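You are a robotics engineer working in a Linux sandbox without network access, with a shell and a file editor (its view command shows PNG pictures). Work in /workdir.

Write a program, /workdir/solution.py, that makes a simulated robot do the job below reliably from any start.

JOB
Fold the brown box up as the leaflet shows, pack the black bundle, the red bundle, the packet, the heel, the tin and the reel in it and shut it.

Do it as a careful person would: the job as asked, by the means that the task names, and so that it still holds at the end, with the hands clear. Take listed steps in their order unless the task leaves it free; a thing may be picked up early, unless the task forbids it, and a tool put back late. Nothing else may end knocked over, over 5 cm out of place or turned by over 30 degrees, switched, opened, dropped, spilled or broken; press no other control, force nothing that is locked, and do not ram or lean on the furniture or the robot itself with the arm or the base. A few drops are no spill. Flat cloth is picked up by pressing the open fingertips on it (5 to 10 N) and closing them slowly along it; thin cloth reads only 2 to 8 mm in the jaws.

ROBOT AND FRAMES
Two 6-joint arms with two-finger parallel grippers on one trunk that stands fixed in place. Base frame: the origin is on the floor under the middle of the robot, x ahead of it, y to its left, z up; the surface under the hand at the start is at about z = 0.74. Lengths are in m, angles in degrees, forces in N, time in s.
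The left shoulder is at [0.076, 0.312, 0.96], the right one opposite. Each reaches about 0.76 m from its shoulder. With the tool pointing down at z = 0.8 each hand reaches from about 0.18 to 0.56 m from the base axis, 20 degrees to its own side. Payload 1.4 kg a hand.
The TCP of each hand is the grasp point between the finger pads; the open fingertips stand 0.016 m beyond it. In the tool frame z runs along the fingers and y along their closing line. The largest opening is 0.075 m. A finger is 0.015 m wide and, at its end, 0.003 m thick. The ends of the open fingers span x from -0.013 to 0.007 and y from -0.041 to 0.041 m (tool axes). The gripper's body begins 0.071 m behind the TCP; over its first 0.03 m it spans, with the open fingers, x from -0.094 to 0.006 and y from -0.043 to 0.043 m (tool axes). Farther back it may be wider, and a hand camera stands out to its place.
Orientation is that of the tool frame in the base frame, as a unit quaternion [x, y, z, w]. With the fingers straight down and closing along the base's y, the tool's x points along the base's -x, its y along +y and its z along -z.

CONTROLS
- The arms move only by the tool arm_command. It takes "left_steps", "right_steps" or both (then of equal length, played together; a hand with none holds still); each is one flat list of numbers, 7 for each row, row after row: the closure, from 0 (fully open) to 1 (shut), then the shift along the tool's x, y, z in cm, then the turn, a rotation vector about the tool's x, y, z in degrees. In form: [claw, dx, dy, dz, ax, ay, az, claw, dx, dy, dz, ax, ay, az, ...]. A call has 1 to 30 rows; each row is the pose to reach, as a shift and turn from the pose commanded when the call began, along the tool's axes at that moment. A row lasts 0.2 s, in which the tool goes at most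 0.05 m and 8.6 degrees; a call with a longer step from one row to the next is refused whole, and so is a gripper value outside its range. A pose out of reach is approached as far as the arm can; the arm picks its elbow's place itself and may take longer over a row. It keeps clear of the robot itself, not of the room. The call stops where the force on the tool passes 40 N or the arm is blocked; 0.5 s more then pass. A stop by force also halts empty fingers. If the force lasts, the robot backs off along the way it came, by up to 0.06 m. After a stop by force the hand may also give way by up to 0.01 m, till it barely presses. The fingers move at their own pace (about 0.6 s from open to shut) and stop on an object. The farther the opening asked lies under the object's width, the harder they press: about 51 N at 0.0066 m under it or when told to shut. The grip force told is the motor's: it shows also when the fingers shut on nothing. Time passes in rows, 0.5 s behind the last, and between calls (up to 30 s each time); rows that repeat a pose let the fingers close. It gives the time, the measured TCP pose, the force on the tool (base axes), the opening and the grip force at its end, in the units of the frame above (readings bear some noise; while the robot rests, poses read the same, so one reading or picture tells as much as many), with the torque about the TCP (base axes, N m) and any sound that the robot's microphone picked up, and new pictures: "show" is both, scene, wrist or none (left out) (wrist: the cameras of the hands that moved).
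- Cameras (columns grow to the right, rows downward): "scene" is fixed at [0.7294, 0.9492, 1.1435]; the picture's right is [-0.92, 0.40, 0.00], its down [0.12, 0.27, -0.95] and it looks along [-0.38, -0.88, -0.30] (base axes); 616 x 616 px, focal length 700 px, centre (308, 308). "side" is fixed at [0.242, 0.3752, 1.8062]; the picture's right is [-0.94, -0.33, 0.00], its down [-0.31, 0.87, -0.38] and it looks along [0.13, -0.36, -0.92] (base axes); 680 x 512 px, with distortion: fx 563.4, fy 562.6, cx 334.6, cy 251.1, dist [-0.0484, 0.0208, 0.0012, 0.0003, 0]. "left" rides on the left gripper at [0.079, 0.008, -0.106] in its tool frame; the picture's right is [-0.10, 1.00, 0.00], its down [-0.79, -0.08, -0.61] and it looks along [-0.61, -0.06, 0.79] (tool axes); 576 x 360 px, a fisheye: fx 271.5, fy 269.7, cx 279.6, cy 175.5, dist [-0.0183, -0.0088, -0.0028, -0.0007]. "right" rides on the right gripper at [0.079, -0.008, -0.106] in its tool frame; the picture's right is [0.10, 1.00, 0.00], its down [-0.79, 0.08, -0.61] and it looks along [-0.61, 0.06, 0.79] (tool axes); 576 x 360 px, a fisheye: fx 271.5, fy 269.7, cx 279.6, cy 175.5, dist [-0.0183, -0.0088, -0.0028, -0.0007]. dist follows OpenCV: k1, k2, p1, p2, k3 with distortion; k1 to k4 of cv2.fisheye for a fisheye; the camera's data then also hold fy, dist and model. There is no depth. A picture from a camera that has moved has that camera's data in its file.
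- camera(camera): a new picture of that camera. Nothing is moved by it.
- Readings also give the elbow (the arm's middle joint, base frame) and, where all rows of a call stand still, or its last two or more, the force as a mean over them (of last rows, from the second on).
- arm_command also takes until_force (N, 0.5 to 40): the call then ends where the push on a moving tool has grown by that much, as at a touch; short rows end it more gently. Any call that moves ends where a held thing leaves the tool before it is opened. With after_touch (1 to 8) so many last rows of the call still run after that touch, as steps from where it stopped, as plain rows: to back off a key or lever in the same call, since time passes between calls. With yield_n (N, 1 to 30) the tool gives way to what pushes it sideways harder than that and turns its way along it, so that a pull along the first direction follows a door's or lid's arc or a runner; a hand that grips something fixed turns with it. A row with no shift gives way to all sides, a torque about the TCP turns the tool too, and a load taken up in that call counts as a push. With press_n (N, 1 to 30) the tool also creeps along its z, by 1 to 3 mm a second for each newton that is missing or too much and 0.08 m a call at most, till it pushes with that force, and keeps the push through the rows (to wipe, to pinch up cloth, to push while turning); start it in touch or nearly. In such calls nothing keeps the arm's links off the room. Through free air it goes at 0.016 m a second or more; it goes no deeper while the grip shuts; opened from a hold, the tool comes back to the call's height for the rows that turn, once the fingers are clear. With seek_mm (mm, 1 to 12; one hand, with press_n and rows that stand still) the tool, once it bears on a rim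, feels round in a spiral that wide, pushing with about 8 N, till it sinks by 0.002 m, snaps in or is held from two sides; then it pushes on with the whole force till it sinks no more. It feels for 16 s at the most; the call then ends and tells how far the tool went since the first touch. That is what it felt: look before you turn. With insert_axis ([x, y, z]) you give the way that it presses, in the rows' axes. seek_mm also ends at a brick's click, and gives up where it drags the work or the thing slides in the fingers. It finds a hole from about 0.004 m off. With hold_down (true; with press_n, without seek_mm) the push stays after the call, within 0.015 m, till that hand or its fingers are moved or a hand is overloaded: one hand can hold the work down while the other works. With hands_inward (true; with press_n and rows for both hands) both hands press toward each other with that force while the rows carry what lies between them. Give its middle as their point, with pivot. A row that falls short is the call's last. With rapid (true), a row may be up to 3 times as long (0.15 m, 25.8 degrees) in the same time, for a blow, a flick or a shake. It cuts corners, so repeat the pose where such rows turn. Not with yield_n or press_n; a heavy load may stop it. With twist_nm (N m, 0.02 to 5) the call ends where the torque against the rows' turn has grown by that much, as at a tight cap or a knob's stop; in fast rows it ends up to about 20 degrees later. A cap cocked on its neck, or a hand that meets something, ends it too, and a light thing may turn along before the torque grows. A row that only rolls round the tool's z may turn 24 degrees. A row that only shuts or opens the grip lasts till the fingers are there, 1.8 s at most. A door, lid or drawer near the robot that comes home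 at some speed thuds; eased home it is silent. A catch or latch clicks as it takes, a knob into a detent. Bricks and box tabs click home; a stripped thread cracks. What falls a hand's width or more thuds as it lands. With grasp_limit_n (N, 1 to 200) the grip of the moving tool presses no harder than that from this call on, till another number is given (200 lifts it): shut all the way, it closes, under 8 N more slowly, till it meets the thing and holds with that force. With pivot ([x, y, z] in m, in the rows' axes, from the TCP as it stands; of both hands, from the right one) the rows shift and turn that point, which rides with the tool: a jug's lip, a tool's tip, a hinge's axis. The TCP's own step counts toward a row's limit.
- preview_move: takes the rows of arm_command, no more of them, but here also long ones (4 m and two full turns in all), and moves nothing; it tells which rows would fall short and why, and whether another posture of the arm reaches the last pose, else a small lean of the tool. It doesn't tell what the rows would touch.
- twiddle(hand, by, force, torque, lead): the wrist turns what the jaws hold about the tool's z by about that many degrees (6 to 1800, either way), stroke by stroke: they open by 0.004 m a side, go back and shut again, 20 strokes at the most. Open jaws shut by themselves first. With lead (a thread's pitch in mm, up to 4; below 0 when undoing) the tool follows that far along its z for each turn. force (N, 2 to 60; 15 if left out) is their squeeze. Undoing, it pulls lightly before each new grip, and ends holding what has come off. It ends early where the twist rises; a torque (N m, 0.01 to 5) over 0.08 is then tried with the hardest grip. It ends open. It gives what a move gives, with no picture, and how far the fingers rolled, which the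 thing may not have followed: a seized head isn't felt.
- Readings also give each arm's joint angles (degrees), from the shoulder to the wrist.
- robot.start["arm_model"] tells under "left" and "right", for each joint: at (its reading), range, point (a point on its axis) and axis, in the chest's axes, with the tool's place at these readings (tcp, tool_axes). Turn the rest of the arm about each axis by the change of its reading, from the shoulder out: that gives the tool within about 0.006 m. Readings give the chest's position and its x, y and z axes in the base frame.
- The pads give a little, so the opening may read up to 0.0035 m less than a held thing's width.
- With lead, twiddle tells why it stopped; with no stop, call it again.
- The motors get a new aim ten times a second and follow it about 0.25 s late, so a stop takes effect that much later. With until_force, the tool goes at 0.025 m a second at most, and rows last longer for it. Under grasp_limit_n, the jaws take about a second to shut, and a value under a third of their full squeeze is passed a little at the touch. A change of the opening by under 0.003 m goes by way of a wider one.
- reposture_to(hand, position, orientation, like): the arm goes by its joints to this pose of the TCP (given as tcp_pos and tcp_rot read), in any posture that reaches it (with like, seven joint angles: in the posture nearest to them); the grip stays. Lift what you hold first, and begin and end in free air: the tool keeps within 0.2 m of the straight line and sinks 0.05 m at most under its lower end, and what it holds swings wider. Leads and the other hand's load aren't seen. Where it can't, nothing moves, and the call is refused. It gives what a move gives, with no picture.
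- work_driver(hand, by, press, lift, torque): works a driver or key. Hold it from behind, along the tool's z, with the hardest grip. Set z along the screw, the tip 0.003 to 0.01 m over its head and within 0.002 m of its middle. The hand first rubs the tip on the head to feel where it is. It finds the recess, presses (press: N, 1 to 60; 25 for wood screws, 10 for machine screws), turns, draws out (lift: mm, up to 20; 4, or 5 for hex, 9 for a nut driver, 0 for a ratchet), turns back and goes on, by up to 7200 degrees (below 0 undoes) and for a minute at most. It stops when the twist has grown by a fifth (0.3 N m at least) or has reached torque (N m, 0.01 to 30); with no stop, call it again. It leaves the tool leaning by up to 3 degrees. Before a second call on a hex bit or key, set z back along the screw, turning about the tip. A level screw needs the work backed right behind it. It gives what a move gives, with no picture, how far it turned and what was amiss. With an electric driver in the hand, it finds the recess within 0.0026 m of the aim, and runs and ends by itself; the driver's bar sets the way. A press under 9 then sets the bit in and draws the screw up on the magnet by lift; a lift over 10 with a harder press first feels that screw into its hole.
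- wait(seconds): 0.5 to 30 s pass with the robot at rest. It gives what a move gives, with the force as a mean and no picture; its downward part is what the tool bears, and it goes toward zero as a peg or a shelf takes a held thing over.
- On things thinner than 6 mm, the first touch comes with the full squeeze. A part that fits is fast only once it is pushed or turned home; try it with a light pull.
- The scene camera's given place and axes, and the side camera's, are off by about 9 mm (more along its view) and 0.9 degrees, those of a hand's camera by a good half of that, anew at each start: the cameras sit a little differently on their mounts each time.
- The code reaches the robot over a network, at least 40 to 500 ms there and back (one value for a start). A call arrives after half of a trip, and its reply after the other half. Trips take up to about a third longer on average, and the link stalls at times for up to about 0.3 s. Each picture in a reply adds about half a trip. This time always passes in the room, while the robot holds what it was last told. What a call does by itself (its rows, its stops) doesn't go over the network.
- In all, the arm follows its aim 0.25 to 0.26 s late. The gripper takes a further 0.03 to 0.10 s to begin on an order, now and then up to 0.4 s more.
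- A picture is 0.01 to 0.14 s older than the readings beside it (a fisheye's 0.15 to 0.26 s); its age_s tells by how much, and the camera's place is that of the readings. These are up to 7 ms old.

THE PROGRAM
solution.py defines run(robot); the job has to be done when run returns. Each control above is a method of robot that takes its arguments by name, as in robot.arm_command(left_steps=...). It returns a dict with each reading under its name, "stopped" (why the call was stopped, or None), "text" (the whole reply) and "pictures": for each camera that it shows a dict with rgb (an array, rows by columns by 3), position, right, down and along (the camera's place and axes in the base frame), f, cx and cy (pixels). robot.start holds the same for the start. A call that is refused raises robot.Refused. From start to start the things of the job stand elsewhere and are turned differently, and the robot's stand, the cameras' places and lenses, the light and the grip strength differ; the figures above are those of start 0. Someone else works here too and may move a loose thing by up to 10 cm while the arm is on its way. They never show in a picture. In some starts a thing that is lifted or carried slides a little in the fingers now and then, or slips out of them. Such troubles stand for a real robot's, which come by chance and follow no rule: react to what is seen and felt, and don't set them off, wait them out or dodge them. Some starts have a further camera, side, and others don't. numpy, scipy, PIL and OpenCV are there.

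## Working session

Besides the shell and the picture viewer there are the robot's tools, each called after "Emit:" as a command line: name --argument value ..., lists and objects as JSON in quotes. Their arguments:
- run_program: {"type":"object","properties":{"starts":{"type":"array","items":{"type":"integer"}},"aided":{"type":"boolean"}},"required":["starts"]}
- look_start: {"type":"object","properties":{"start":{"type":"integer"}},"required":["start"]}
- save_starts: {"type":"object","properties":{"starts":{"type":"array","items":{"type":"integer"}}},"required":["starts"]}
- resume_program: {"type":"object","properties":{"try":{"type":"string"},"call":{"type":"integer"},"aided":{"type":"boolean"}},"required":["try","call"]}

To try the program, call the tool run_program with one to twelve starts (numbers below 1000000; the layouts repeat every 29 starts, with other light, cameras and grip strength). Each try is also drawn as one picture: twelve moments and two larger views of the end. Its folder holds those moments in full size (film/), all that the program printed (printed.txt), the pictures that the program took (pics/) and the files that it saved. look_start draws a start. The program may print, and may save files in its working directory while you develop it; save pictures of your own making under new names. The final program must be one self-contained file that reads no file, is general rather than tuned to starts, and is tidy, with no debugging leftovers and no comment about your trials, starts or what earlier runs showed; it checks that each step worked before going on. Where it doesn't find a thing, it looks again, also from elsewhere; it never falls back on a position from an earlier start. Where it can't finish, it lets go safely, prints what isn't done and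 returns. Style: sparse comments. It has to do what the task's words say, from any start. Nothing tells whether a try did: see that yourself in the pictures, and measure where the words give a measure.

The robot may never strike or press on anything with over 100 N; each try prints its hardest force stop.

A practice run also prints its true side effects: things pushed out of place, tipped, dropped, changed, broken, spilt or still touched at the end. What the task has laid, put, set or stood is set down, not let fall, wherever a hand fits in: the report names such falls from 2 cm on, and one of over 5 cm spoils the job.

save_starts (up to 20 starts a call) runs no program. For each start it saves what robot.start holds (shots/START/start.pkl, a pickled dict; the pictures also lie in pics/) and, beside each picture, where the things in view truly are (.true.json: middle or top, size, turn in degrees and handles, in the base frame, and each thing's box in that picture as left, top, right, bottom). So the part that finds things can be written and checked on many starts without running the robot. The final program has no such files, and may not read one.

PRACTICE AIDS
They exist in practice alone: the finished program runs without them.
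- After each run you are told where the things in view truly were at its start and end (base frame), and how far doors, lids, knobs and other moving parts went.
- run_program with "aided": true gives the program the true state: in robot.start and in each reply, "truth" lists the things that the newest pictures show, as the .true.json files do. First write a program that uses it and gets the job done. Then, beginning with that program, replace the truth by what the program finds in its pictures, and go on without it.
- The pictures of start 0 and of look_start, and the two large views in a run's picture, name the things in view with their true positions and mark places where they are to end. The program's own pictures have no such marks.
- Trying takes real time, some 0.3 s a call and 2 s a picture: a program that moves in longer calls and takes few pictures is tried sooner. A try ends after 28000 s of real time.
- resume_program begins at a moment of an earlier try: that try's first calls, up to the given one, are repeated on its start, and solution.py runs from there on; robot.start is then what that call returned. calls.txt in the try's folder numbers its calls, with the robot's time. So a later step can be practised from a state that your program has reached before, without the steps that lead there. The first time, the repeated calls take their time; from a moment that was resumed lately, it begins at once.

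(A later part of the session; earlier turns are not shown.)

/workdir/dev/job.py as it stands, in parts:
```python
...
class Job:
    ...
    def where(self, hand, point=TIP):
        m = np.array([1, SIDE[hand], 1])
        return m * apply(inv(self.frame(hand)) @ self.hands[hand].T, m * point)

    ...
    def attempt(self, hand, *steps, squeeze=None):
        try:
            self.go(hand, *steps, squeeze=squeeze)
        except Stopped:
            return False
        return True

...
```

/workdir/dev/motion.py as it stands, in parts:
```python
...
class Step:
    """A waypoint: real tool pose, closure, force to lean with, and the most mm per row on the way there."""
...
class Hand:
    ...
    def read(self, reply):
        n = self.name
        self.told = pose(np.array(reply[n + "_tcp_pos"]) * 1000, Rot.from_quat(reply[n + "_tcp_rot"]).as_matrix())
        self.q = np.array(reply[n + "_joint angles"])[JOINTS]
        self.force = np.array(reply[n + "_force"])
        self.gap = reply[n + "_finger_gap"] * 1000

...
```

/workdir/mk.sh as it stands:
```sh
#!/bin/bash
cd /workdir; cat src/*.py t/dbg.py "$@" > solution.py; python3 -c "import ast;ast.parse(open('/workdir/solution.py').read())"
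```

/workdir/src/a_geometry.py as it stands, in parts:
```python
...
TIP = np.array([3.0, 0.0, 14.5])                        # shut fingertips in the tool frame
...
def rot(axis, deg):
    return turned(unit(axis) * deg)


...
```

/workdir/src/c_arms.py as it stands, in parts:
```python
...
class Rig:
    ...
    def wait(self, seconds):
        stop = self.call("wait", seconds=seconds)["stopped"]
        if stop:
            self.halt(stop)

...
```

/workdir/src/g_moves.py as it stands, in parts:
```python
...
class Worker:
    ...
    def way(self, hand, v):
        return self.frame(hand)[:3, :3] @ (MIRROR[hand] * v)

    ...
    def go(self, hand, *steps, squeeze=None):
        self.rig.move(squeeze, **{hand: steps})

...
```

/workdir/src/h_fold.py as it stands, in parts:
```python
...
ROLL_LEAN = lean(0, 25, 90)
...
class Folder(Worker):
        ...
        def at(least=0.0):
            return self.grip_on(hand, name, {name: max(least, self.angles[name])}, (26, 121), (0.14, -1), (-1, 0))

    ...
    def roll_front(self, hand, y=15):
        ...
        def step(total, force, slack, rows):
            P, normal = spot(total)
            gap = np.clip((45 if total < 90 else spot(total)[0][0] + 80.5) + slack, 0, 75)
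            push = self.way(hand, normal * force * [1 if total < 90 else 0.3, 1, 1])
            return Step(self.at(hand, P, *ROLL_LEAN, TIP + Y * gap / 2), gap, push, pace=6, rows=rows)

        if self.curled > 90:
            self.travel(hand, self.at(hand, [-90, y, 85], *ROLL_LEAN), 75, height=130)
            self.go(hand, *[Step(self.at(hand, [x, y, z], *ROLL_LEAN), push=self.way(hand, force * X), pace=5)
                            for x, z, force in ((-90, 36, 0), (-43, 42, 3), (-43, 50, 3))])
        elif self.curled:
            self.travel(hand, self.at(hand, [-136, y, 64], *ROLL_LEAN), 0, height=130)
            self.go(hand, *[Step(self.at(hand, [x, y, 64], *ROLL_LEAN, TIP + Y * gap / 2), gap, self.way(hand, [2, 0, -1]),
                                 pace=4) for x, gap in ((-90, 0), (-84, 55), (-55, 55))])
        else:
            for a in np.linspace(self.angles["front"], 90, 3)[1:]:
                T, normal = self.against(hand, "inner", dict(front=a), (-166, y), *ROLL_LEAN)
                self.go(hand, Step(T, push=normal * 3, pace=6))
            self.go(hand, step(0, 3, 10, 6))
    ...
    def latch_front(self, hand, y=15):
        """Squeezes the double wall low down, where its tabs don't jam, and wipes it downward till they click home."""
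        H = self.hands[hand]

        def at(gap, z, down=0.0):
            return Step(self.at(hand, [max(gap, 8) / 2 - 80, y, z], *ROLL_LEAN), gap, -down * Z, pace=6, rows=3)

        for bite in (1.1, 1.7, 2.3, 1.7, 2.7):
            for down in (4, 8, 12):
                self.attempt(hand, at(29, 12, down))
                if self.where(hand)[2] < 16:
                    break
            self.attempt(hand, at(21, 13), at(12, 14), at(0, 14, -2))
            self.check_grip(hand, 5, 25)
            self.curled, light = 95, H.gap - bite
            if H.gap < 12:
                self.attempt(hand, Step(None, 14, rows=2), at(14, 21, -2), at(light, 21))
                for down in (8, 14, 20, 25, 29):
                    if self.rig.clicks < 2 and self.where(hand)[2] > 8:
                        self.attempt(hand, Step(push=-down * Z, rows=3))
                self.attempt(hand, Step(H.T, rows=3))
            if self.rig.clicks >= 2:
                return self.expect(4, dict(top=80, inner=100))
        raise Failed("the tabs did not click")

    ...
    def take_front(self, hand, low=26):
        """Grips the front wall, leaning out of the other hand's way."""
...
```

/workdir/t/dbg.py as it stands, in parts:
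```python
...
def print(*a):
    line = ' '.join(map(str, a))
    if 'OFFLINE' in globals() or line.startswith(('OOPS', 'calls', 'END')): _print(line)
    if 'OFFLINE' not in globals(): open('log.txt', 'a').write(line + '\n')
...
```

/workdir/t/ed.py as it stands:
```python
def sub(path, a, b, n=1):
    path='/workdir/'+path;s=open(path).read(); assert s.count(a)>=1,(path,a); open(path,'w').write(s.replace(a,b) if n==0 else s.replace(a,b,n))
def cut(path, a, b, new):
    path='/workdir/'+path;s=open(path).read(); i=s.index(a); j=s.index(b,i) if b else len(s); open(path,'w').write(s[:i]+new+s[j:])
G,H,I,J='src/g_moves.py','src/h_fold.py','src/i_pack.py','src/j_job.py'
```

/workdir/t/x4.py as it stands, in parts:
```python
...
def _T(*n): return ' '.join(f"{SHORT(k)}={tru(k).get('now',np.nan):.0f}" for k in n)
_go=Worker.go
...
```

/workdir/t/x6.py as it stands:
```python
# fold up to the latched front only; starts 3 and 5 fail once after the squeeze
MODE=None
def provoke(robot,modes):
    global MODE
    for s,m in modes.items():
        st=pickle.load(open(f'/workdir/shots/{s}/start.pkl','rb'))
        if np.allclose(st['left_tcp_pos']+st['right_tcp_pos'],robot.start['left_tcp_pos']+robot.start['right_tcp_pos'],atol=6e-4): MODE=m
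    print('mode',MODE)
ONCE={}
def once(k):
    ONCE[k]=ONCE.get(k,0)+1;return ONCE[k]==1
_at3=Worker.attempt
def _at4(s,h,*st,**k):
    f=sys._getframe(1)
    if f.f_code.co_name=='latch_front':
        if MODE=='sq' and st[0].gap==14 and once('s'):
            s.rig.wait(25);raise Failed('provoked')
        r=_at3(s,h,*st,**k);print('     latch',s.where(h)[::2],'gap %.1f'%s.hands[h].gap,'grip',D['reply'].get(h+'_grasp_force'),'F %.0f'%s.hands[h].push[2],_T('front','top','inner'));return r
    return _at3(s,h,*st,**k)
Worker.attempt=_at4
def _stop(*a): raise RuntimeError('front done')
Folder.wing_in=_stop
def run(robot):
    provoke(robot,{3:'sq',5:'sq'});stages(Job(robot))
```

```bash
cd /workdir && for s in 119 137 9325; do echo == $s; grep -A22 "^#[0-9]* roll_front" runs/095_start$s/log.txt | grep "latch\|STOP\|SOUND" | cut -c1-110; done; for s in 3 5; do echo == $s; grep -A200 "RECOVER.*provoked" runs/095_start$s/log.txt | grep -v "look" | head -42| cut -c1-120; done
```

```text
== 119
   STOP 290 ['left'] stopped in row 3 (left hand): the held thing left the tool; the commanded pose i [293.  2
     latch [-64.3  13.8] gap 29.0 grip 2.3 F -4 front=89 top=97 inner=56
     latch [-73.9  15.7] gap 8.4 grip 52.6 F 2 front=90 top=70 inner=110
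     latch [-73.3  23.6] gap 9.5 grip 13.1 F 0 front=90 top=69 inner=109
     latch [-72.8  22.2] gap 9.5 grip 12.3 F -8 front=90 top=69 inner=109
     latch [-73.1  21.7] gap 9.5 grip 12.6 F -14 front=90 top=69 inner=109
     latch [-74.2  18.9] gap 9.5 grip 13.3 F -20 front=90 top=76 inner=105
   SOUND 297 heard: click, click
     latch [-76.9   8.1] gap 9.5 grip 13.3 F -25 front=90 top=82 inner=99
     latch [-74.6  10.8] gap 9.3 grip 11.1 F 0 front=90 top=82 inner=99
#298 latch_front left g9.3/2.3 (353,24) y0 t0 front=90 inner=99 Rside=91 top=82 Rbear=95 Lfear=90 Rfear=90 Lsi
== 137
     latch [-67.9  13.7] gap 29.1 grip 2.7 F -4 front=90 top=98 inner=56
     latch [-75.5  16.3] gap 8.6 grip 27.2 F 2 front=90 top=70 inner=110
     latch [-76.1  17.9] gap 8.5 grip 34.0 F 0 front=90 top=70 inner=110
     latch [-76.4  17.3] gap 8.5 grip 34.2 F -8 front=90 top=70 inner=110
     latch [-77.8  16. ] gap 8.5 grip 34.4 F -14 front=90 top=70 inner=110
     latch [-80.6  13.6] gap 8.5 grip 33.4 F -20 front=90 top=71 inner=109
     latch [-82.5   9.8] gap 8.6 grip 34.5 F -25 front=90 top=72 inner=108
     latch [-83.3   8.3] gap 8.5 grip 34.4 F -29 front=90 top=77 inner=104
     latch [-75.9  17.6] gap 8.5 grip 34.6 F 0 front=90 top=78 inner=102
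     latch [-76.    8.1] gap 28.6 grip 0.1 F -4 front=90 top=78 inner=100
   SOUND 309 heard: click, click
     latch [-76.   14.5] gap 8.7 grip 54.8 F 2 front=90 top=80 inner=101
     latch [-77.1  18.7] gap 8.9 grip 33.5 F 0 front=90 top=80 inner=100
     latch [-76.8  18.1] gap 8.9 grip 33.6 F 0 front=90 top=80 inner=100
#311 latch_front left g8.9/1.9 (360,-24) y-1 t0 inner=100 front=90 top=80 Rside=91 Rbear=100 Lfear=90 Rfear=90
== 9325
   STOP 289 ['left'] stopped in row 3 (left hand): the held thing left the tool; the commanded pose i [302.  4
     latch [-55.7  18.6] gap 27.1 grip 3.5 F -4 front=90 top=98 inner=52
     latch [-56.1  12.4] gap 29.3 grip 2.1 F -8 front=89 top=97 inner=54
     latch [-64.   18.2] gap 9.6 grip 56.4 F 2 front=90 top=70 inner=109
     latch [-64.2  27.6] gap 9.5 grip 29.2 F 0 front=90 top=70 inner=109
     latch [-64.5  25.2] gap 9.5 grip 28.8 F -8 front=90 top=70 inner=109
     latch [-64.5  22.6] gap 9.6 grip 28.9 F -14 front=90 top=70 inner=109
     latch [-65.9  20.8] gap 9.6 grip 29.1 F -20 front=90 top=70 inner=109
     latch [-65.9  19.8] gap 9.6 grip 28.7 F -25 front=90 top=70 inner=109
     latch [-67.8  16.4] gap 9.6 grip 29.6 F -29 front=90 top=70 inner=109
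     latch [-64.2  24.9] gap 9.6 grip 28.8 F 0 front=90 top=70 inner=109
     latch [-74.5   7.4] gap 28.7 grip 0.0 F -4 front=90 top=70 inner=109
     latch [-66.2  19. ] gap 8.9 grip 58.2 F 2 front=90 top=70 inner=110
     latch [-66.3  26.1] gap 9.0 grip 28.7 F 0 front=90 top=69 inner=110
     latch [-65.7  24.5] gap 9.2 grip 28.6 F -8 front=90 top=69 inner=111
     latch [-66.1  20.4] gap 9.2 grip 28.9 F -14 front=90 top=70 inner=110
     latch [-68.1  18.7] gap 9.2 grip 28.5 F -20 front=90 top=70 inner=110
     latch [-68.6  17.2] gap 9.2 grip 29.4 F -25 front=90 top=70 inner=110
     latch [-69.4  14.3] gap 9.3 grip 29.3 F -29 front=90 top=72 inner=108
     latch [-66.6  21.6] gap 9.3 grip 29.5 F 0 front=90 top=72 inner=108
     latch [-75.1   7.6] gap 29.5 grip 0.0 F -4 front=90 top=75 inner=104
     latch [-67.3  20.5] gap 8.8 grip 57.8 F 2 front=90 top=77 inner=104
== 3
  RECOVER 280 provoked ['ensure', 'front', 'front_up', 'latch_front', '_at4']
#306 take_wall right g74.6/2.2 (353,36) y0 t0 Rside=86 Rbear=95 Rfear=84 inner=62 front=52 top=53
     roll aim 115 F 5.0 [-53.5  21. ] front=53 top=54 inner=63 Lside=90 Lfear=88 Rfear=87
#313 roll_front left g52.1/2.2 (374,30) y2 t0 Rside=90 inner=63 front=53 top=54 Lfear=88 Rbear=95 Rfear=87 Lside=90
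     latch [-94.1  10. ] gap 42.8 grip 52.0 F -4 front=35 top=55 inner=71
     latch [-95.3  11.1] gap 42.4 grip 52.0 F 2 front=34 top=52 inner=71
#315 !! latch_front the left hand missed its grip (373,29) y3 t0 Rside=90 front=34 inner=71 top=52 Lfear=86 Rbear=95 Rfe
  RECOVER 315 the left hand missed its grip ['ensure', 'front', 'front_up', 'latch_front', 'check_grip']
#343 take_wall left g2.0/75.0 (372,34) y2 t0 Lside=88 Lbear=96 Lfear=85 inner=64 front=41 top=53
#355 take_wall right g75.2/2.0 (353,32) y3 t0 Rside=85 Rbear=95 Rfear=81 inner=63 front=41 top=53
     roll aim 115 F 5.0 [-54.6  21.3] front=55 top=54 inner=64 Lside=89 Lfear=87 Rfear=88
#362 roll_front left g52.0/2.0 (372,31) y2 t0 Rside=90 inner=64 front=55 top=54 Lfear=87 Rbear=95 Rfear=88 Lside=89
     latch [-82.5  21. ] gap 45.8 grip 52.0 F -4 front=54 top=37 inner=83
     latch [-82.8  20.6] gap 45.8 grip 52.1 F -8 front=54 top=38 inner=83
     latch [-83.8  19. ] gap 45.8 grip 52.2 F -12 front=53 top=38 inner=83
     latch [-86.7  20.8] gap 45.8 grip 52.4 F 2 front=51 top=38 inner=84
#366 !! latch_front the left hand missed its grip (372,30) y2 t0 Rside=90 front=51 inner=84 top=38 Lfear=87 Rbear=95 Rfe
  RECOVER 366 the left hand missed its grip ['ensure', 'front', 'front_up', 'latch_front', 'check_grip']
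#394 take_wall left g2.3/74.7 (370,32) y1 t0 Lside=90 Lbear=96 Lfear=87 inner=65 front=50 top=44
#406 take_wall right g75.0/2.2 (352,28) y2 t0 Rside=85 Rbear=95 Rfear=83 inner=65 front=50 top=44
     roll aim 115 F 5.0 [-54.7  21.4] front=56 top=44 inner=65 Lside=89 Lfear=87 Rfear=88
#413 roll_front left g51.9/2.2 (371,30) y2 t0 Rside=90 front=56 inner=65 top=44 Lfear=87 Rbear=95 Rfear=88 Lside=89
     latch [-92.  12.] gap 30.8 grip 15.2 F -4 front=51 top=42 inner=45
     latch [-78.4  36.6] gap 3.2 grip 14.5 F 2 front=87 top=6 inner=-1
#415 !! latch_front the left hand missed its grip (371,30) y2 t0 Rside=90 top=6 front=87 Rbear=95 Lfear=89 Rfear=90 Lsid
  RECOVER 415 the left hand missed its grip ['ensure', 'front', 'front_up', 'latch_front', 'check_grip']
OOPS Failed('the front wall is not locked') ['stages:2333', 'fold:2122', 'ensure:2068']
calls 425 pics 153 real 833 cpu 38 start 12:56:07
== 5
  RECOVER 374 provoked ['ensure', 'front', 'front_up', 'latch_front', '_at4']
#400 take_wall right g75.0/2.1 (354,-19) y1 t0 Rside=88 Rbear=99 Rfear=90 inner=108 top=70 front=90
     latch [-71.    6.3] gap 28.3 grip 0.0 F -4 front=90 top=70 inner=107
     latch [-72.   14.3] gap 8.8 grip 53.4 F 2 front=90 top=70 inner=110
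     latch [-70.7  18.3] gap 8.8 grip 30.9 F 0 front=90 top=70 inner=110
     latch [-70.4  15.7] gap 8.8 grip 30.8 F -8 front=90 top=70 inner=110
     latch [-69.3  15.6] gap 8.8 grip 31.2 F -14 front=90 top=70 inner=110
     latch [-70.7  13.9] gap 8.8 grip 31.0 F -20 front=90 top=70 inner=110
     latch [-71.   11.5] gap 8.8 grip 31.8 F -25 front=90 top=70 inner=110
     latch [-72.1   9.2] gap 8.9 grip 31.8 F -29 front=90 top=71 inner=109
     latch [-70.   16.6] gap 8.9 grip 31.6 F 0 front=90 top=71 inner=109
     latch [-73.3   5.9] gap 28.9 grip 0.0 F -4 front=90 top=70 inner=109
     latch [-70.9  15.1] gap 8.7 grip 53.1 F 2 front=90 top=70 inner=111
     latch [-69.2  18.5] gap 8.8 grip 31.3 F 0 front=90 top=70 inner=110
     latch [-68.9  17.1] gap 8.8 grip 31.1 F -8 front=90 top=70 inner=110
     latch [-68.   16.7] gap 8.8 grip 32.1 F -14 front=90 top=70 inner=110
     latch [-69.1  15.1] gap 8.9 grip 31.9 F -20 front=90 top=70 inner=110
     latch [-70.   12.9] gap 8.9 grip 32.3 F -25 front=90 top=70 inner=110
     latch [-71.  10.] gap 8.9 grip 32.5 F -29 front=90 top=71 inner=109
     latch [-69.2  17.9] gap 8.9 grip 31.9 F 0 front=90 top=71 inner=109
     latch [-73.8   6.1] gap 29.0 grip 0.0 F -4 front=90 top=70 inner=108
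     latch [-70.4  15.7] gap 8.6 grip 52.8 F 2 front=90 top=69 inner=111
     latch [-69.   18.7] gap 8.9 grip 27.9 F 0 front=90 top=70 inner=110
     latch [-68.4  17.1] gap 8.9 grip 27.7 F -8 front=90 top=70 inner=110
     latch [-67.4  16.7] gap 8.9 grip 27.7 F -14 front=90 top=70 inner=110
     latch [-69.2  14.7] gap 8.9 grip 28.2 F -20 front=90 top=70 inner=110
     latch [-70.4  11.7] gap 9.0 grip 28.3 F -25 front=90 top=70 inner=110
     latch [-70.3  10.2] gap 9.0 grip 28.6 F -29 front=90 top=71 inner=109
     latch [-68.6  17.9] gap 9.0 grip 28.7 F 0 front=90 top=71 inner=109
     latch [-73.4   6.1] gap 29.0 grip 0.1 F -4 front=90 top=70 inner=108
     latch [-70.9  13.9] gap 8.7 grip 52.5 F 2 front=90 top=70 inner=110
     latch [-69.4  21.2] gap 8.6 grip 33.1 F 0 front=90 top=70 inner=111
     latch [-68.4  20. ] gap 8.6 grip 33.5 F -8 front=90 top=70 inner=111
     latch [-68.   19.9] gap 8.6 grip 33.1 F -14 front=90 top=70 inner=111
     latch [-70.   17.5] gap 9.0 grip 34.0 F -20 front=90 top=70 inner=110
     latch [-70.2  14.8] gap 9.0 grip 33.8 F -25 front=90 top=70 inner=110
     latch [-70.6  13.2] gap 9.0 grip 33.9 F -29 front=90 top=70 inner=110
     latch [-68.6  20.9] gap 9.0 grip 34.1 F 0 front=90 top=70 inner=110
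     latch [-62.8   8.2] gap 29.0 grip 0.5 F -4 front=88 top=72 inner=87
   STOP 443 ['left'] stopped in row 6 (left hand): the held thing left the tool; the commanded pose i [313.  -9.   8.]
     latch [-70.   10.9] gap 8.5 grip 53.0 F 2 front=90 top=69 inner=111
     latch [-68.9  17.5] gap 8.7 grip 37.1 F 0 front=90 top=70 inner=111
```

```bash
cd /workdir && cat > /tmp/e.py <<'E'
exec(open('/workdir/t/ed.py').read())
sub(H,"""            self.go(hand, *[Step(self.at(hand, [x, y, z], *ROLL_LEAN), push=self.way(hand, force * X), pace=5)
                            for x, z, force in ((-90, 36, 0), (-43, 42, 3), (-43, 50, 3))])
""","""            self.go(hand, Step(self.at(hand, [-90, y, 35], *ROLL_LEAN), pace=6),
                    *[Step(self.at(hand, rot(Y, a) @ X * -58 + [-42, y, -8], *ROLL_LEAN),
                           push=self.way(hand, rot(Y, a) @ Z * 3 * (a > 50)), pace=4) for a in (50, 60, 70, 80, 90, 90)])
""")
sub(H,"for bite in (1.1, 1.7, 2.3, 1.7, 2.7):","for squeeze in (12, 16, 12, 20, 16):")
sub(H,"self.curled, light = 95, H.gap - bite","self.curled = 95")
sub(H,"self.attempt(hand, Step(None, 14, rows=2), at(14, 21, -2), at(light, 21))",
      "self.attempt(hand, Step(None, 14, rows=2), at(14, 21, -2))\n                self.attempt(hand, Step(None, 0, rows=6), squeeze=squeeze)")
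sub(H,"self.attempt(hand, Step(H.T, rows=3))\n            if self.rig","self.attempt(hand, Step(H.T, rows=3), squeeze=200)\n            if self.rig")
sub('t/x6.py',"def _stop(*a): raise RuntimeError('front done')","""def _stop(s,*a):
    s.take_front('left');H=s.hands['left']
    def g(*gs,sq=None,rows=3):
        s.attempt('left',*[Step(None,x,rows=rows) for x in gs],squeeze=sq);return f"{gs[-1]:.1f}{'/%d'%sq if sq else ''}:{H.gap:.1f}/{H.squeeze:.0f}"
    for i in range(3):
        print('  A',g(29),g(21,12,0),g(H.gap-.8),g(7),g(6))
        print('  B',g(14),g(7.5),g(0),g(7.5))
        print('  C',g(14),g(10.5),g(7.5))
        print('  D',g(14),g(0,sq=12,rows=6),g(0,sq=18),g(0,sq=200),g(0,sq=12),g(14,sq=200))
    raise RuntimeError('front done')
_g3=Worker.go
def _go3(s,h,*st,**k):
    f=sys._getframe(1);_go(s,h,*st,**k)
    if f.f_code.co_name=='roll_front':
        H=s.hands[h];print('     roll aim',int(f.f_locals.get('aim',-1)),'F %.1f'%f.f_locals.get('force',0),s.where(h,TIP+Y*H.gap/2)[::2],_T('front','top','inner','left side','left front ear','right front ear'))
Worker.go=_go3""")
sub('t/x6.py',"s.rig.wait(25);raise","s.rig.wait(25);s.go(h,Step(None,75,rows=8));raise")
E
python3 /tmp/e.py; ./mk.sh t/x4.py t/x6.py; python3 t/d3.py "[(355,-30)]"
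```

```text
FAILED close the lid does not stay shut
355 -30 {'r:shift_box<flap_in': (5, 5)}
```

Emit:
run_program --starts '[119,137,9325,3]' --aided true

```text
start 119: the program ran to its end; ended at 726 s after 390 calls; force stops 0; side effects: fb box left side is still touched; picture: runs/096_start119/film.png
truly, at the start (base frame, m): brown box middle [0.411, 0.011, 0.741], turned -93.0 degrees; black bundle middle [0.309, 0.258, 0.75], turned 128.0 degrees; brown box inside top [0.413, 0.011, 0.743], turned -93.0 degrees; red bundle middle [0.469, -0.204, 0.75], turned -97.0 degrees; packet middle [0.59, 0.292, 0.751], turned 161.0 degrees; heel middle [0.656, -0.191, 0.751], turned 92.0 degrees; tin middle [0.458, -0.277, 0.75], turned 123.0 degrees; reel middle [0.407, 0.279, 0.755], turned 87.0 degrees; brown box left front ear middle [0.313, 0.148, 0.741], turned to -0.0 degrees (shut 90.0, open 0.0); brown box right front ear middle [0.3, -0.114, 0.741], turned to -0.0 degrees (shut 90.0, open 0.0); brown box left side middle [0.418, 0.142, 0.741], turned to 0.0 degrees (shut 90.0, open 0.0); brown box front wall middle [0.307, 0.017, 0.741], turned to -0.0 degrees (shut 90.0, open 0.0); brown box wall top middle [0.279, 0.018, 0.741], turned to -0.0 degrees (shut 90.0, open 0.0); brown box inner wall middle [0.252, 0.019, 0.741], turned to -0.0 degrees (shut 90.0, open 0.0); brown box right side middle [0.404, -0.12, 0.741], turned to 0.0 degrees (shut 90.0, open 0.0); brown box left back ear middle [0.521, 0.137, 0.741], turned to 0.0 degrees (shut 90.0, open 0.0)
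truly, at the end (base frame, m): brown box middle [0.35, 0.029, 0.742], turned -89.0 degrees; black bundle middle [0.309, 0.258, 0.75], turned 128.0 degrees; brown box inside top [0.352, 0.029, 0.743], turned -89.0 degrees; red bundle middle [0.469, -0.204, 0.75], turned -97.0 degrees; packet middle [0.59, 0.292, 0.751], turned 161.0 degrees; heel middle [0.656, -0.191, 0.751], turned 92.0 degrees; tin middle [0.458, -0.277, 0.75], turned 123.0 degrees; reel middle [0.479, 0.282, 0.755], turned 106.0 degrees; brown box left front ear middle [0.272, 0.105, 0.766], turned to 89.6 degrees (shut 90.0, open 0.0); brown box left side middle [0.348, 0.136, 0.766], turned to 89.4 degrees (shut 90.0, open 0.0); brown box inner wall middle [0.278, 0.027, 0.768], turned to 99.2 degrees (shut 90.0, open 0.0); brown box front wall middle [0.271, 0.027, 0.766], turned to 89.5 degrees (shut 90.0, open 0.0); brown box wall top middle [0.274, 0.027, 0.791], turned to 79.9 degrees (shut 90.0, open 0.0); brown box left back ear middle [0.42, 0.11, 0.766], turned to 97.7 degrees (shut 90.0, open 0.0); brown box right front ear middle [0.276, -0.05, 0.766], turned to 89.6 degrees (shut 90.0, open 0.0); brown box back wall middle [0.454, 0.031, 0.742], turned to -0.0 degrees (shut 90.0, open 0.0)
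truly, parts that move: brown box left front ear turns from 90 (shut) to 0 (open) degrees: -0 at the start, -38.7 to 149.4 on the way, 89.6 at the end; brown box right front ear turns from 90 (shut) to 0 (open) degrees: -0 at the start, -13.1 to 148.2 on the way, 89.6 at the end; brown box left side turns from 90 (shut) to 0 (open) degrees: 0 at the start, 0 to 149.2 on the way, 89.4 at the end; brown box front wall turns from 90 (shut) to 0 (open) degrees: -0 at the start, -0 to 90.7 on the way, 89.5 at the end; brown box wall top turns from 90 (shut) to 0 (open) degrees: -0 at the start, -0 to 97.9 on the way, 79.9 at the end; brown box inner wall turns from 90 (shut) to 0 (open) degrees: -0 at the start, -0 to 110.9 on the way, 99.2 at the end; brown box right side turns from 90 (shut) to 0 (open) degrees: 0 at the start, 0 to 140.9 on the way, 90.9 at the end; brown box left back ear turns from 90 (shut) to 0 (open) degrees: 0 at the start, -38.7 to 165.9 on the way, 97.7 at the end
OOPS RuntimeError('front done') ['stages:2335', 'fold:2127', 'ensure:2063', '<lambda>:2127', 'wing:2119', '_stop:2371']
calls 390 pics 111 real 584 cpu 29 start 13:16:31

start 137: the program ran to its end; ended at 796 s after 399 calls; force stops 1, the hardest at 40 N; side effects: none; picture: runs/096_start137/film.png
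truly, at the start (base frame, m): brown box middle [0.394, -0.002, 0.741], turned -96.0 degrees; black bundle middle [0.225, 0.202, 0.75], turned 173.0 degrees; brown box inside top [0.396, -0.003, 0.743], turned -96.0 degrees; red bundle middle [0.304, -0.284, 0.75], turned -173.0 degrees; packet middle [0.641, 0.213, 0.751], turned -156.0 degrees; heel middle [0.625, -0.238, 0.751], turned -136.0 degrees; tin middle [0.526, -0.244, 0.75], turned 45.0 degrees; reel middle [0.408, 0.204, 0.755], turned 3.0 degrees; yellow duster middle [0.323, -0.627, 0.74]; grey heel lift middle [0.592, 0.68, 0.744], turned -94.0 degrees; pink sock middle [0.59, -0.732, 0.743]; orange heel lift middle [0.591, 0.765, 0.744], turned -83.0 degrees; brown box left front ear middle [0.304, 0.139, 0.741], turned to -0.0 degrees (shut 90.0, open 0.0); cream heel lift middle [0.671, 0.68, 0.744], turned -92.0 degrees; brown box left side middle [0.408, 0.128, 0.741], turned to 0.0 degrees (shut 90.0, open 0.0)
truly, at the end (base frame, m): brown box middle [0.361, -0.013, 0.741], turned -91.0 degrees; black bundle middle [0.303, 0.238, 0.75], turned -87.0 degrees; brown box inside top [0.363, -0.014, 0.743], turned -91.0 degrees; red bundle middle [0.304, -0.284, 0.75], turned -173.0 degrees; packet middle [0.641, 0.213, 0.751], turned -156.0 degrees; heel middle [0.625, -0.238, 0.751], turned -136.0 degrees; tin middle [0.526, -0.244, 0.75], turned 45.0 degrees; reel middle [0.492, 0.201, 0.755], turned -46.0 degrees; brown box left front ear middle [0.287, 0.065, 0.766], turned to 89.6 degrees (shut 90.0, open 0.0); brown box left side middle [0.363, 0.093, 0.766], turned to 89.5 degrees (shut 90.0, open 0.0); brown box inner wall middle [0.289, -0.012, 0.768], turned to 98.6 degrees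 (shut 90.0, open 0.0); brown box front wall middle [0.282, -0.012, 0.766], turned to 89.5 degrees (shut 90.0, open 0.0); brown box wall top middle [0.285, -0.012, 0.791], turned to 80.4 degrees (shut 90.0, open 0.0); brown box left back ear middle [0.435, 0.065, 0.766], turned to 96.2 degrees (shut 90.0, open 0.0); brown box right front ear middle [0.284, -0.09, 0.766], turned to 89.6 degrees (shut 90.0, open 0.0); brown box back wall middle [0.465, -0.015, 0.741], turned to -0.0 degrees (shut 90.0, open 0.0)
truly, parts that move: brown box left front ear turns from 90 (shut) to 0 (open) degrees: -0 at the start, -47.2 to 151.9 on the way, 89.6 at the end; brown box left side turns from 90 (shut) to 0 (open) degrees: 0 at the start, 0 to 151.4 on the way, 89.5 at the end; brown box right front ear turns from 90 (shut) to 0 (open) degrees: -0 at the start, -13.8 to 145.9 on the way, 89.6 at the end; brown box right side turns from 90 (shut) to 0 (open) degrees: 0 at the start, 0 to 141.2 on the way, 89.8 at the end; brown box right back ear turns from 90 (shut) to 0 (open) degrees: 0 at the start, -13.8 to 163.9 on the way, 97.4 at the end; brown box wall top turns from 90 (shut) to 0 (open) degrees: -0 at the start, -0 to 97.8 on the way, 80.4 at the end; brown box front wall turns from 90 (shut) to 0 (open) degrees: -0 at the start, -0 to 90.7 on the way, 89.5 at the end; brown box inner wall turns from 90 (shut) to 0 (open) degrees: -0 at the start, -0 to 110.6 on the way, 98.6 at the end
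OOPS RuntimeError('front done') ['stages:2335', 'fold:2127', 'ensure:2063', '<lambda>:2127', 'wing:2119', '_stop:2371']
calls 399 pics 110 real 615 cpu 29 start 13:16:32

start 9325: the program ran to its end; ended at 676 s after 369 calls; force stops 0; side effects: fb box front is still touched; picture: runs/096_start9325/film.png
truly, at the start (base frame, m): brown box middle [0.378, 0.051, 0.741], turned -115.0 degrees; black bundle middle [0.308, 0.275, 0.75], turned 93.0 degrees; brown box inside top [0.38, 0.05, 0.743], turned -115.0 degrees; red bundle middle [0.253, -0.228, 0.75], turned 2.0 degrees; packet middle [0.546, 0.288, 0.751], turned -146.0 degrees; heel middle [0.356, -0.232, 0.751], turned 143.0 degrees; tin middle [0.466, -0.216, 0.75], turned 68.0 degrees; reel middle [0.622, 0.232, 0.755], turned -2.0 degrees; brown box right side middle [0.322, -0.068, 0.741], turned to 0.0 degrees (shut 90.0, open 0.0); brown box right back ear middle [0.416, -0.112, 0.741], turned to 0.0 degrees (shut 90.0, open 0.0); brown box right front ear middle [0.228, -0.023, 0.741], turned to -0.0 degrees (shut 90.0, open 0.0); brown box back wall middle [0.472, 0.007, 0.741], turned to -0.0 degrees (shut 90.0, open 0.0); brown box front wall middle [0.284, 0.095, 0.741], turned to -0.0 degrees (shut 90.0, open 0.0); brown box right lid wing middle [0.513, -0.146, 0.741], turned to 0.0 degrees (shut 90.0, open 0.0); brown box wall top middle [0.259, 0.107, 0.741], turned to -0.0 degrees (shut 90.0, open 0.0); brown box inner wall middle [0.234, 0.118, 0.741], turned to -0.0 degrees (shut 90.0, open 0.0)
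truly, at the end (base frame, m): brown box middle [0.358, 0.035, 0.742], turned -92.0 degrees; black bundle middle [0.308, 0.275, 0.75], turned 93.0 degrees; brown box inside top [0.36, 0.035, 0.743], turned -92.0 degrees; red bundle middle [0.253, -0.228, 0.75], turned 2.0 degrees; packet middle [0.546, 0.288, 0.751], turned -146.0 degrees; heel middle [0.357, -0.242, 0.751], turned 88.0 degrees; tin middle [0.466, -0.216, 0.75], turned 68.0 degrees; reel middle [0.622, 0.232, 0.755], turned -2.0 degrees; brown box left front ear middle [0.285, 0.115, 0.766], turned to 89.6 degrees (shut 90.0, open 0.0); brown box left side middle [0.362, 0.142, 0.766], turned to 90.1 degrees (shut 90.0, open 0.0); brown box wall top middle [0.282, 0.038, 0.791], turned to 78.9 degrees (shut 90.0, open 0.0); brown box inner wall middle [0.286, 0.038, 0.768], turned to 100.1 degrees (shut 90.0, open 0.0); brown box front wall middle [0.279, 0.038, 0.766], turned to 89.5 degrees (shut 90.0, open 0.0); brown box left back ear middle [0.433, 0.112, 0.766], turned to 98.5 degrees (shut 90.0, open 0.0); brown box right front ear middle [0.279, -0.039, 0.766], turned to 89.6 degrees (shut 90.0, open 0.0); brown box back wall middle [0.462, 0.031, 0.742], turned to -0.2 degrees (shut 90.0, open 0.0)
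truly, parts that move: brown box right side turns from 90 (shut) to 0 (open) degrees: 0 at the start, 0 to 141.8 on the way, 90.2 at the end; brown box right back ear turns from 90 (shut) to 0 (open) degrees: 0 at the start, -15.5 to 170.1 on the way, 95.1 at the end; brown box right front ear turns from 90 (shut) to 0 (open) degrees: -0 at the start, -15.6 to 150 on the way, 89.6 at the end; brown box back wall turns from 90 (shut) to 0 (open) degrees: -0 at the start, -1.2 to 7.5 on the way, -0.2 at the end; brown box front wall turns from 90 (shut) to 0 (open) degrees: -0 at the start, -0 to 90.6 on the way, 89.5 at the end; brown box right lid wing turns from 90 (shut) to 0 (open) degrees: 0 at the start, 0 to 0.2 on the way, 0.2 at the end; brown box wall top turns from 90 (shut) to 0 (open) degrees: -0 at the start, -0 to 98.5 on the way, 78.9 at the end; brown box inner wall turns from 90 (shut) to 0 (open) degrees: -0 at the start, -0 to 110.3 on the way, 100.1 at the end
OOPS RuntimeError('front done') ['stages:2335', 'fold:2127', 'ensure:2063', '<lambda>:2127', 'wing:2119', '_stop:2371']
calls 369 pics 107 real 550 cpu 28 start 13:16:32

start 3: the program ran to its end; ended at 795 s after 419 calls; force stops 2, the hardest at 40 N; side effects: none; picture: runs/096_start3/film.png
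truly, at the start (base frame, m): brown box middle [0.411, 0.011, 0.741], turned -93.0 degrees; black bundle middle [0.309, 0.258, 0.75], turned 128.0 degrees; brown box inside top [0.413, 0.011, 0.743], turned -93.0 degrees; red bundle middle [0.468, -0.204, 0.75], turned -97.0 degrees; packet middle [0.59, 0.291, 0.751], turned 161.0 degrees; heel middle [0.656, -0.191, 0.751], turned 92.0 degrees; tin middle [0.458, -0.277, 0.75], turned 123.0 degrees; reel middle [0.407, 0.279, 0.755], turned 87.0 degrees; yellow duster middle [0.373, -0.577, 0.74]; pink sock middle [0.64, -0.682, 0.743]; brown box left front ear middle [0.313, 0.147, 0.741], turned to -0.0 degrees (shut 90.0, open 0.0); brown box right side middle [0.404, -0.12, 0.741], turned to 0.0 degrees (shut 90.0, open 0.0); brown box right front ear middle [0.299, -0.114, 0.741], turned to -0.0 degrees (shut 90.0, open 0.0)
truly, at the end (base frame, m): brown box middle [0.374, 0.03, 0.742], turned -88.0 degrees; black bundle middle [0.309, 0.258, 0.75], turned 128.0 degrees; brown box inside top [0.376, 0.03, 0.743], turned -88.0 degrees; red bundle middle [0.468, -0.204, 0.75], turned -97.0 degrees; packet middle [0.59, 0.291, 0.751], turned 161.0 degrees; heel middle [0.656, -0.191, 0.751], turned 92.0 degrees; tin middle [0.458, -0.277, 0.75], turned 123.0 degrees; reel middle [0.48, 0.284, 0.755], turned 106.0 degrees; brown box left side middle [0.371, 0.137, 0.766], turned to 88.0 degrees (shut 90.0, open 0.0); brown box left front ear middle [0.293, 0.106, 0.767], turned to 84.2 degrees (shut 90.0, open 0.0); brown box right side middle [0.378, -0.077, 0.766], turned to 87.7 degrees (shut 90.0, open 0.0); brown box right front ear middle [0.298, -0.051, 0.767], turned to 83.8 degrees (shut 90.0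, open 0.0); brown box left back ear middle [0.444, 0.113, 0.767], turned to 97.1 degrees (shut 90.0, open 0.0); brown box inner wall middle [0.281, 0.027, 0.789], turned to 63.7 degrees (shut 90.0, open 0.0); brown box right back ear middle [0.448, -0.048, 0.767], turned to 98.5 degrees (shut 90.0, open 0.0); brown box wall top middle [0.258, 0.026, 0.777], turned to 53.2 degrees (shut 90.0, open 0.0)
truly, parts that move: brown box left front ear turns from 90 (shut) to 0 (open) degrees: -0 at the start, -45.8 to 152.8 on the way, 84.2 at the end; brown box right side turns from 90 (shut) to 0 (open) degrees: 0 at the start, 0 to 146.8 on the way, 87.7 at the end; brown box right front ear turns from 90 (shut) to 0 (open) degrees: -0 at the start, -28.1 to 148.6 on the way, 83.8 at the end; brown box left side turns from 90 (shut) to 0 (open) degrees: 0 at the start, 0 to 151 on the way, 88 at the end; brown box wall top turns from 90 (shut) to 0 (open) degrees: -0 at the start, -0 to 98.7 on the way, 53.2 at the end; brown box front wall turns from 90 (shut) to 0 (open) degrees: -0 at the start, -0 to 90.7 on the way, 40.8 at the end; brown box inner wall turns from 90 (shut) to 0 (open) degrees: -0 at the start, -0 to 110.6 on the way, 63.7 at the end; brown box right back ear turns from 90 (shut) to 0 (open) degrees: 0 at the start, -28.1 to 166.2 on the way, 98.5 at the end
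OOPS Failed('the front wall is not locked') ['stages:2335', 'fold:2124', 'ensure:2070']
calls 419 pics 149 real 662 cpu 39 start 13:16:32
```

```bash
cd /workdir && for s in 119 137 9325; do echo == $s; grep -A32 "^#[0-9]* roll_front" runs/096_start$s/log.txt | grep "latch\|STOP\|SOUND" | cut -c6-80; grep "^  [ABCD] " runs/096_start$s/log.txt | sort; done; for s in 3; do echo == $s; grep -A200 "RECOVER.*provoked" runs/096_start$s/log.txt | grep -v "look" | head -24| cut -c1-110; done
```

```text
== 119
latch [-63.6  12.5] gap 29.2 grip 2.6 F -4 front=89 top=98 inner=56
latch [-73.3  15.2] gap 8.6 grip 52.6 F 2 front=90 top=70 inner=110
latch [-70.2  20.7] gap 14.7 grip 5.2 F 2 front=89 top=73 inner=99
latch [-70.4  20.1] gap 13.5 grip 10.5 F 0 front=89 top=72 inner=101
latch [-71.2  15.2] gap 13.4 grip 9.9 F -8 front=89 top=72 inner=101
latch [-71.1  14.6] gap 13.4 grip 10.0 F -14 front=89 top=72 inner=101
latch [-72.   10.6] gap 13.9 grip 12.5 F -20 front=89 top=72 inner=101
latch [-73.3   4.1] gap 14.4 grip 13.9 F -25 front=89 top=72 inner=102
latch [-72.8   7.1] gap 8.8 grip 51.5 F 0 front=90 top=69 inner=111
latch [-66.    8.9] gap 28.9 grip 0.8 F -4 front=88 top=71 inner=85
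latch [-73.7  16.2] gap 8.5 grip 52.2 F 2 front=90 top=69 inner=111
latch [-71.5  24.5] gap 14.5 grip 2.2 F 2 front=89 top=72 inner=100
latch [-71.7  23.4] gap 12.0 grip 12.5 F 0 front=89 top=70 inner=104
latch [-72.8  20.1] gap 10.4 grip 12.7 F -8 front=90 top=70 inner=107
latch [-72.8  19.7] gap 10.4 grip 12.5 F -14 front=90 top=70 inner=107
latch [-73.6  15.9] gap 10.8 grip 13.6 F -20 front=90 top=70 inner=107
latch [-75.2   8.6] gap 10.9 grip 15.6 F -25 front=90 top=70 inner=108
latch [-76.3  -0.4] gap 10.8 grip 14.1 F -29 front=90 top=70 inner=108
latch [-74.2   5.6] gap 8.7 grip 51.9 F 0 front=90 top=72 inner=109
latch [-70.7   5.7] gap 28.9 grip 0.0 F -4 front=90 top=75 inner=104
latch [-74.3  15.9] gap 8.4 grip 52.5 F 2 front=90 top=77 inner=103
latch [-72.2  25.3] gap 13.6 grip 0.1 F 2 front=90 top=77 inner=102
latch [-73.2  25.4] gap 9.1 grip 20.0 F 0 front=90 top=78 inner=102
latch [-73.9  24.3] gap 9.1 grip 20.6 F -8 front=90 top=78 inner=102
latch [-73.7  24.1] gap 9.1 grip 20.2 F -14 front=90 top=78 inner=102
UND 320 heard: click, click
latch [-75.   22.6] gap 9.1 grip 20.6 F -20 front=90 top=80 inner=100
latch [-73.6  25.8] gap 8.6 grip 52.0 F 0 front=90 top=80 inner=100
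latch_front left g8.6/2.2 (354,23) y1 t0 top=80 inner=100 front=90 Rside=91
  A 29.0:28.8/0 0.0:8.8/52 8.0:8.9/9 7.0:9.1/15 6.0:9.0/20
  A 29.0:29.2/0 0.0:8.7/51 7.9:9.4/8 7.0:9.3/15 6.0:9.2/20
  A 29.0:29.2/0 0.0:8.8/52 8.0:9.4/8 7.0:9.3/15 6.0:9.2/20
  B 14.0:13.9/0 7.5:8.9/30 0.0:8.9/30 7.5:8.9/29
  B 14.0:14.0/0 7.5:9.1/32 0.0:9.1/31 7.5:9.1/32
  B 14.0:14.1/0 7.5:8.8/31 0.0:8.8/31 7.5:8.8/31
  C 14.0:13.6/0 10.5:10.9/0 7.5:8.9/31
  C 14.0:13.7/0 10.5:11.0/0 7.5:8.9/31
  C 14.0:14.0/0 10.5:10.7/0 7.5:9.0/33
  D 14.0:13.5/0 0.0/12:9.1/18 0.0/18:9.1/18 0.0/200:8.7/52 0.0/12:9.2/13 14.0/200:14.5/0
  D 14.0:14.0/0 0.0/12:9.2/18 0.0/18:9.2/18 0.0/200:8.7/52 0.0/12:9.4/13 14.0/200:14.4/0
  D 14.0:14.2/0 0.0/12:9.2/18 0.0/18:9.2/18 0.0/200:8.7/52 0.0/12:9.6/14 14.0/200:14.2/0
== 137
latch [-62.6  16.9] gap 29.1 grip 3.0 F -4 front=90 top=98 inner=54
OP 305 ['left'] stopped in row 1 (left hand): the held thing left the tool;
latch [-64.5   6.7] gap 28.9 grip 2.0 F -8 front=90 top=97 inner=59
latch [-71.1  11.1] gap 8.5 grip 42.0 F 2 front=90 top=70 inner=110
latch [-67.8  19.1] gap 14.9 grip 6.6 F 2 front=89 top=73 inner=99
latch [-68.9  18.4] gap 12.9 grip 9.7 F 0 front=89 top=71 inner=104
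latch [-70.6  10.8] gap 12.8 grip 9.0 F -8 front=90 top=70 inner=104
latch [-71.2   7.8] gap 13.3 grip 10.8 F -14 front=90 top=70 inner=104
latch [-71.5  10. ] gap 8.4 grip 54.7 F 0 front=90 top=70 inner=111
latch [-73.2   7.6] gap 29.4 grip 0.1 F -4 front=90 top=70 inner=109
latch [-70.9  14.2] gap 8.5 grip 55.1 F 2 front=90 top=70 inner=110
latch [-67.6  27.8] gap 14.4 grip 0.1 F 2 front=90 top=70 inner=108
latch [-70.4  23.4] gap 9.3 grip 15.1 F 0 front=90 top=70 inner=108
latch [-71.   22.7] gap 9.3 grip 14.7 F -8 front=90 top=70 inner=109
latch [-72.8  21.7] gap 9.3 grip 14.3 F -14 front=90 top=70 inner=109
latch [-75.3  16.7] gap 9.9 grip 16.2 F -20 front=90 top=70 inner=109
latch [-75.9   8.8] gap 10.5 grip 17.2 F -25 front=90 top=70 inner=109
OP 321 ['left'] stopped in row 3 (left hand): the force on the tool passed 
latch [-71.6   7.9] gap 8.9 grip 12.2 F 0 front=90 top=73 inner=107
latch [-71.6   7.9] gap 8.6 grip 54.4 F 0 front=90 top=74 inner=107
latch [-75.2   7.4] gap 29.4 grip 0.1 F -4 front=90 top=76 inner=103
latch [-71.9  11.2] gap 8.7 grip 55.4 F 2 front=90 top=77 inner=103
latch [-72.2  21.8] gap 13.5 grip 0.0 F 2 front=90 top=78 inner=101
latch [-72.5  20.9] gap 9.2 grip 11.1 F 0 front=90 top=78 inner=102
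latch [-72.3  19.4] gap 9.3 grip 11.8 F -8 front=90 top=80 inner=100
UND 329 heard: click, click
latch [-73.5  16.4] gap 9.6 grip 12.7 F -14 front=90 top=80 inner=100
latch [-71.1  18.6] gap 8.7 grip 55.5 F 0 front=90 top=80 inner=100
latch_front left g8.7/2.3 (362,-17) y0 t0 inner=100 front=90 Rside=90 top=8
  A 29.0:28.2/0 0.0:8.6/55 7.8:9.3/14 7.0:9.0/21 6.0:8.9/27
  A 29.0:28.6/0 0.0:8.6/55 7.8:9.3/12 7.0:8.9/21 6.0:8.8/26
  A 29.0:29.3/0 0.0:8.4/55 7.6:9.2/14 7.0:8.8/21 6.0:8.7/27
  B 14.0:13.7/0 7.5:8.8/31 0.0:8.8/31 7.5:8.8/31
  B 14.0:13.9/0 7.5:8.7/31 0.0:8.7/31 7.5:8.7/31
  B 14.0:14.0/0 7.5:8.9/34 0.0:8.9/33 7.5:8.9/33
  C 14.0:13.9/0 10.5:11.1/0 7.5:8.8/34
  C 14.0:13.9/0 10.5:11.2/0 7.5:9.3/32
  C 14.0:14.0/0 10.5:11.2/0 7.5:8.9/33
  D 14.0:13.8/0 0.0/12:8.9/27 0.0/18:8.9/27 0.0/200:8.9/28 0.0/12:8.9/28 14.0/200:13.8/0
  D 14.0:13.8/0 0.0/12:9.0/18 0.0/18:9.0/18 0.0/200:8.8/55 0.0/12:9.6/14 14.0/200:14.4/0
  D 14.0:13.8/0 0.0/12:9.1/18 0.0/18:9.1/18 0.0/200:8.6/55 0.0/12:9.3/14 14.0/200:14.2/0
== 9325
latch [-60.9  14.6] gap 29.3 grip 2.5 F -4 front=90 top=98 inner=55
latch [-70.9  16.2] gap 8.7 grip 38.9 F 2 front=90 top=70 inner=110
latch [-69.2  26.5] gap 13.7 grip 0.1 F 2 front=90 top=70 inner=109
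latch [-70.   25.5] gap 8.8 grip 27.9 F 0 front=90 top=70 inner=110
latch [-69.5  24.8] gap 8.8 grip 28.4 F -8 front=90 top=70 inner=110
latch [-69.6  24. ] gap 8.8 grip 27.8 F -14 front=90 top=70 inner=110
latch [-70.6  23.1] gap 8.8 grip 27.9 F -20 front=90 top=70 inner=110
latch [-72.8  19.4] gap 8.8 grip 28.1 F -25 front=90 top=71 inner=109
latch [-73.2  17.7] gap 9.1 grip 28.8 F -29 front=90 top=77 inner=103
latch [-69.8  25.3] gap 9.1 grip 28.9 F 0 front=90 top=78 inner=102
latch [-72.8   7.2] gap 28.8 grip 0.0 F -4 front=90 top=78 inner=101
latch [-71.8  14.6] gap 8.8 grip 57.8 F 2 front=90 top=78 inner=102
latch [-69.2  25.2] gap 13.7 grip 0.1 F 2 front=90 top=78 inner=100
latch [-71.  24.] gap 8.9 grip 19.0 F 0 front=90 top=79 inner=101
latch [-70.2  23.2] gap 8.9 grip 18.8 F -8 front=90 top=79 inner=101
latch [-69.6  23.1] gap 8.9 grip 19.1 F -14 front=90 top=79 inner=101
UND 299 heard: click, click
latch [-70.6  22. ] gap 8.9 grip 18.9 F -20 front=90 top=80 inner=100
latch [-70.3  25.1] gap 8.6 grip 58.7 F 0 front=90 top=80 inner=100
latch_front left g8.6/2.0 (360,30) y-3 t0 inner=100 front=90 top=80 Rside=9
  A 29.0:28.8/0 0.0:8.6/58 7.8:9.2/15 7.0:9.1/23 6.0:8.8/34
  A 29.0:29.0/0 0.0:8.3/58 7.5:9.0/15 7.0:8.9/22 6.0:8.6/34
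  A 29.0:29.3/0 0.0:8.5/58 7.7:9.4/14 7.0:9.3/23 6.0:8.9/34
  B 14.0:13.8/0 7.5:8.8/35 0.0:8.8/36 7.5:8.8/35
  B 14.0:13.9/0 7.5:8.8/37 0.0:8.8/37 7.5:8.8/36
  B 14.0:13.9/0 7.5:9.1/38 0.0:9.1/38 7.5:9.1/37
  C 14.0:13.8/0 10.5:10.6/0 7.5:8.8/36
  C 14.0:14.0/0 10.5:10.6/0 7.5:8.7/34
  C 14.0:14.1/0 10.5:10.6/0 7.5:8.7/35
  D 14.0:13.8/0 0.0/12:9.0/27 0.0/18:9.0/27 0.0/200:8.5/58 0.0/12:8.7/15 14.0/200:14.4/0
  D 14.0:14.0/0 0.0/12:9.0/27 0.0/18:9.0/27 0.0/200:9.0/27 0.0/12:9.0/27 14.0/200:14.0/0
  D 14.0:14.1/0 0.0/12:9.0/20 0.0/18:9.0/19 0.0/200:8.6/58 0.0/12:9.2/15 14.0/200:14.2/0
== 3
  RECOVER 282 provoked ['ensure', 'front', 'front_up', 'latch_front', '_at4']
#308 take_wall right g75.0/1.9 (354,32) y3 t0 Rside=88 Rbear=99 Rfear=86 inner=65 front=52 top=54
     roll aim -1 F 0.0 [-3.  49.8] front=88 top=54 inner=64 Lside=90 Lfear=90 Rfear=90
     roll aim 115 F 5.0 [-54.5  20.4] front=52 top=54 inner=64 Lside=90 Lfear=87 Rfear=90
#315 roll_front left g51.8/1.9 (375,28) y2 t0 Rside=92 front=52 inner=64 top=54 Lfear=87 Rbear=99 Rfear=90 Lsi
     latch [-85.3  17.2] gap 45.7 grip 52.4 F -4 front=45 top=44 inner=80
     latch [-85.3  16.5] gap 45.7 grip 52.2 F -8 front=45 top=44 inner=80
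     latch [-86.1  15.6] gap 45.7 grip 52.1 F -12 front=44 top=45 inner=80
     latch [-88.7  15.9] gap 45.7 grip 52.3 F 2 front=41 top=45 inner=80
#319 !! latch_front the left hand missed its grip (374,28) y2 t0 Rside=92 front=41 inner=80 top=45 Lfear=87 Rb
  RECOVER 319 the left hand missed its grip ['ensure', 'front', 'front_up', 'latch_front', 'check_grip']
   STOP 324 ['left'] stopped in row 1 (left hand): the force on the tool passed its limit at 40 N (th [286.  4
#347 take_wall left g2.1/75.2 (373,29) y1 t0 Lside=88 Lbear=97 Lfear=84 inner=66 front=41 top=45
#359 take_wall right g75.0/2.0 (348,27) y3 t0 Rside=86 Rbear=99 Rfear=82 inner=65 front=41 top=45
     roll aim -1 F 0.0 [-4.8 50.9] front=90 top=45 inner=65 Lside=88 Lfear=90 Rfear=90
     roll aim 115 F 5.0 [-53.9  24.3] front=56 top=49 inner=66 Lside=88 Lfear=86 Rfear=88
#366 roll_front left g51.9/2.0 (372,28) y2 t0 Rside=91 inner=66 front=56 top=49 Rbear=99 Lfear=86 Rfear=88 Lsi
     latch [-82.9  23.3] gap 45.9 grip 52.7 F -4 front=55 top=36 inner=82
     latch [-83.3  22.5] gap 45.9 grip 52.0 F -8 front=54 top=36 inner=82
     latch [-83.8  21.4] gap 45.9 grip 52.0 F -12 front=54 top=37 inner=82
     latch [-86.7  22.4] gap 45.8 grip 51.8 F 2 front=51 top=37 inner=83
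#370 !! latch_front the left hand missed its grip (372,28) y2 t0 Rside=91 inner=83 front=51 top=37 Rbear=99 Lf
  RECOVER 370 the left hand missed its grip ['ensure', 'front', 'front_up', 'latch_front', 'check_grip']
#398 take_wall right g74.9/1.8 (370,31) y3 t0 Rside=87 Rbear=98 Rfear=85 inner=66 front=50 top=44
```

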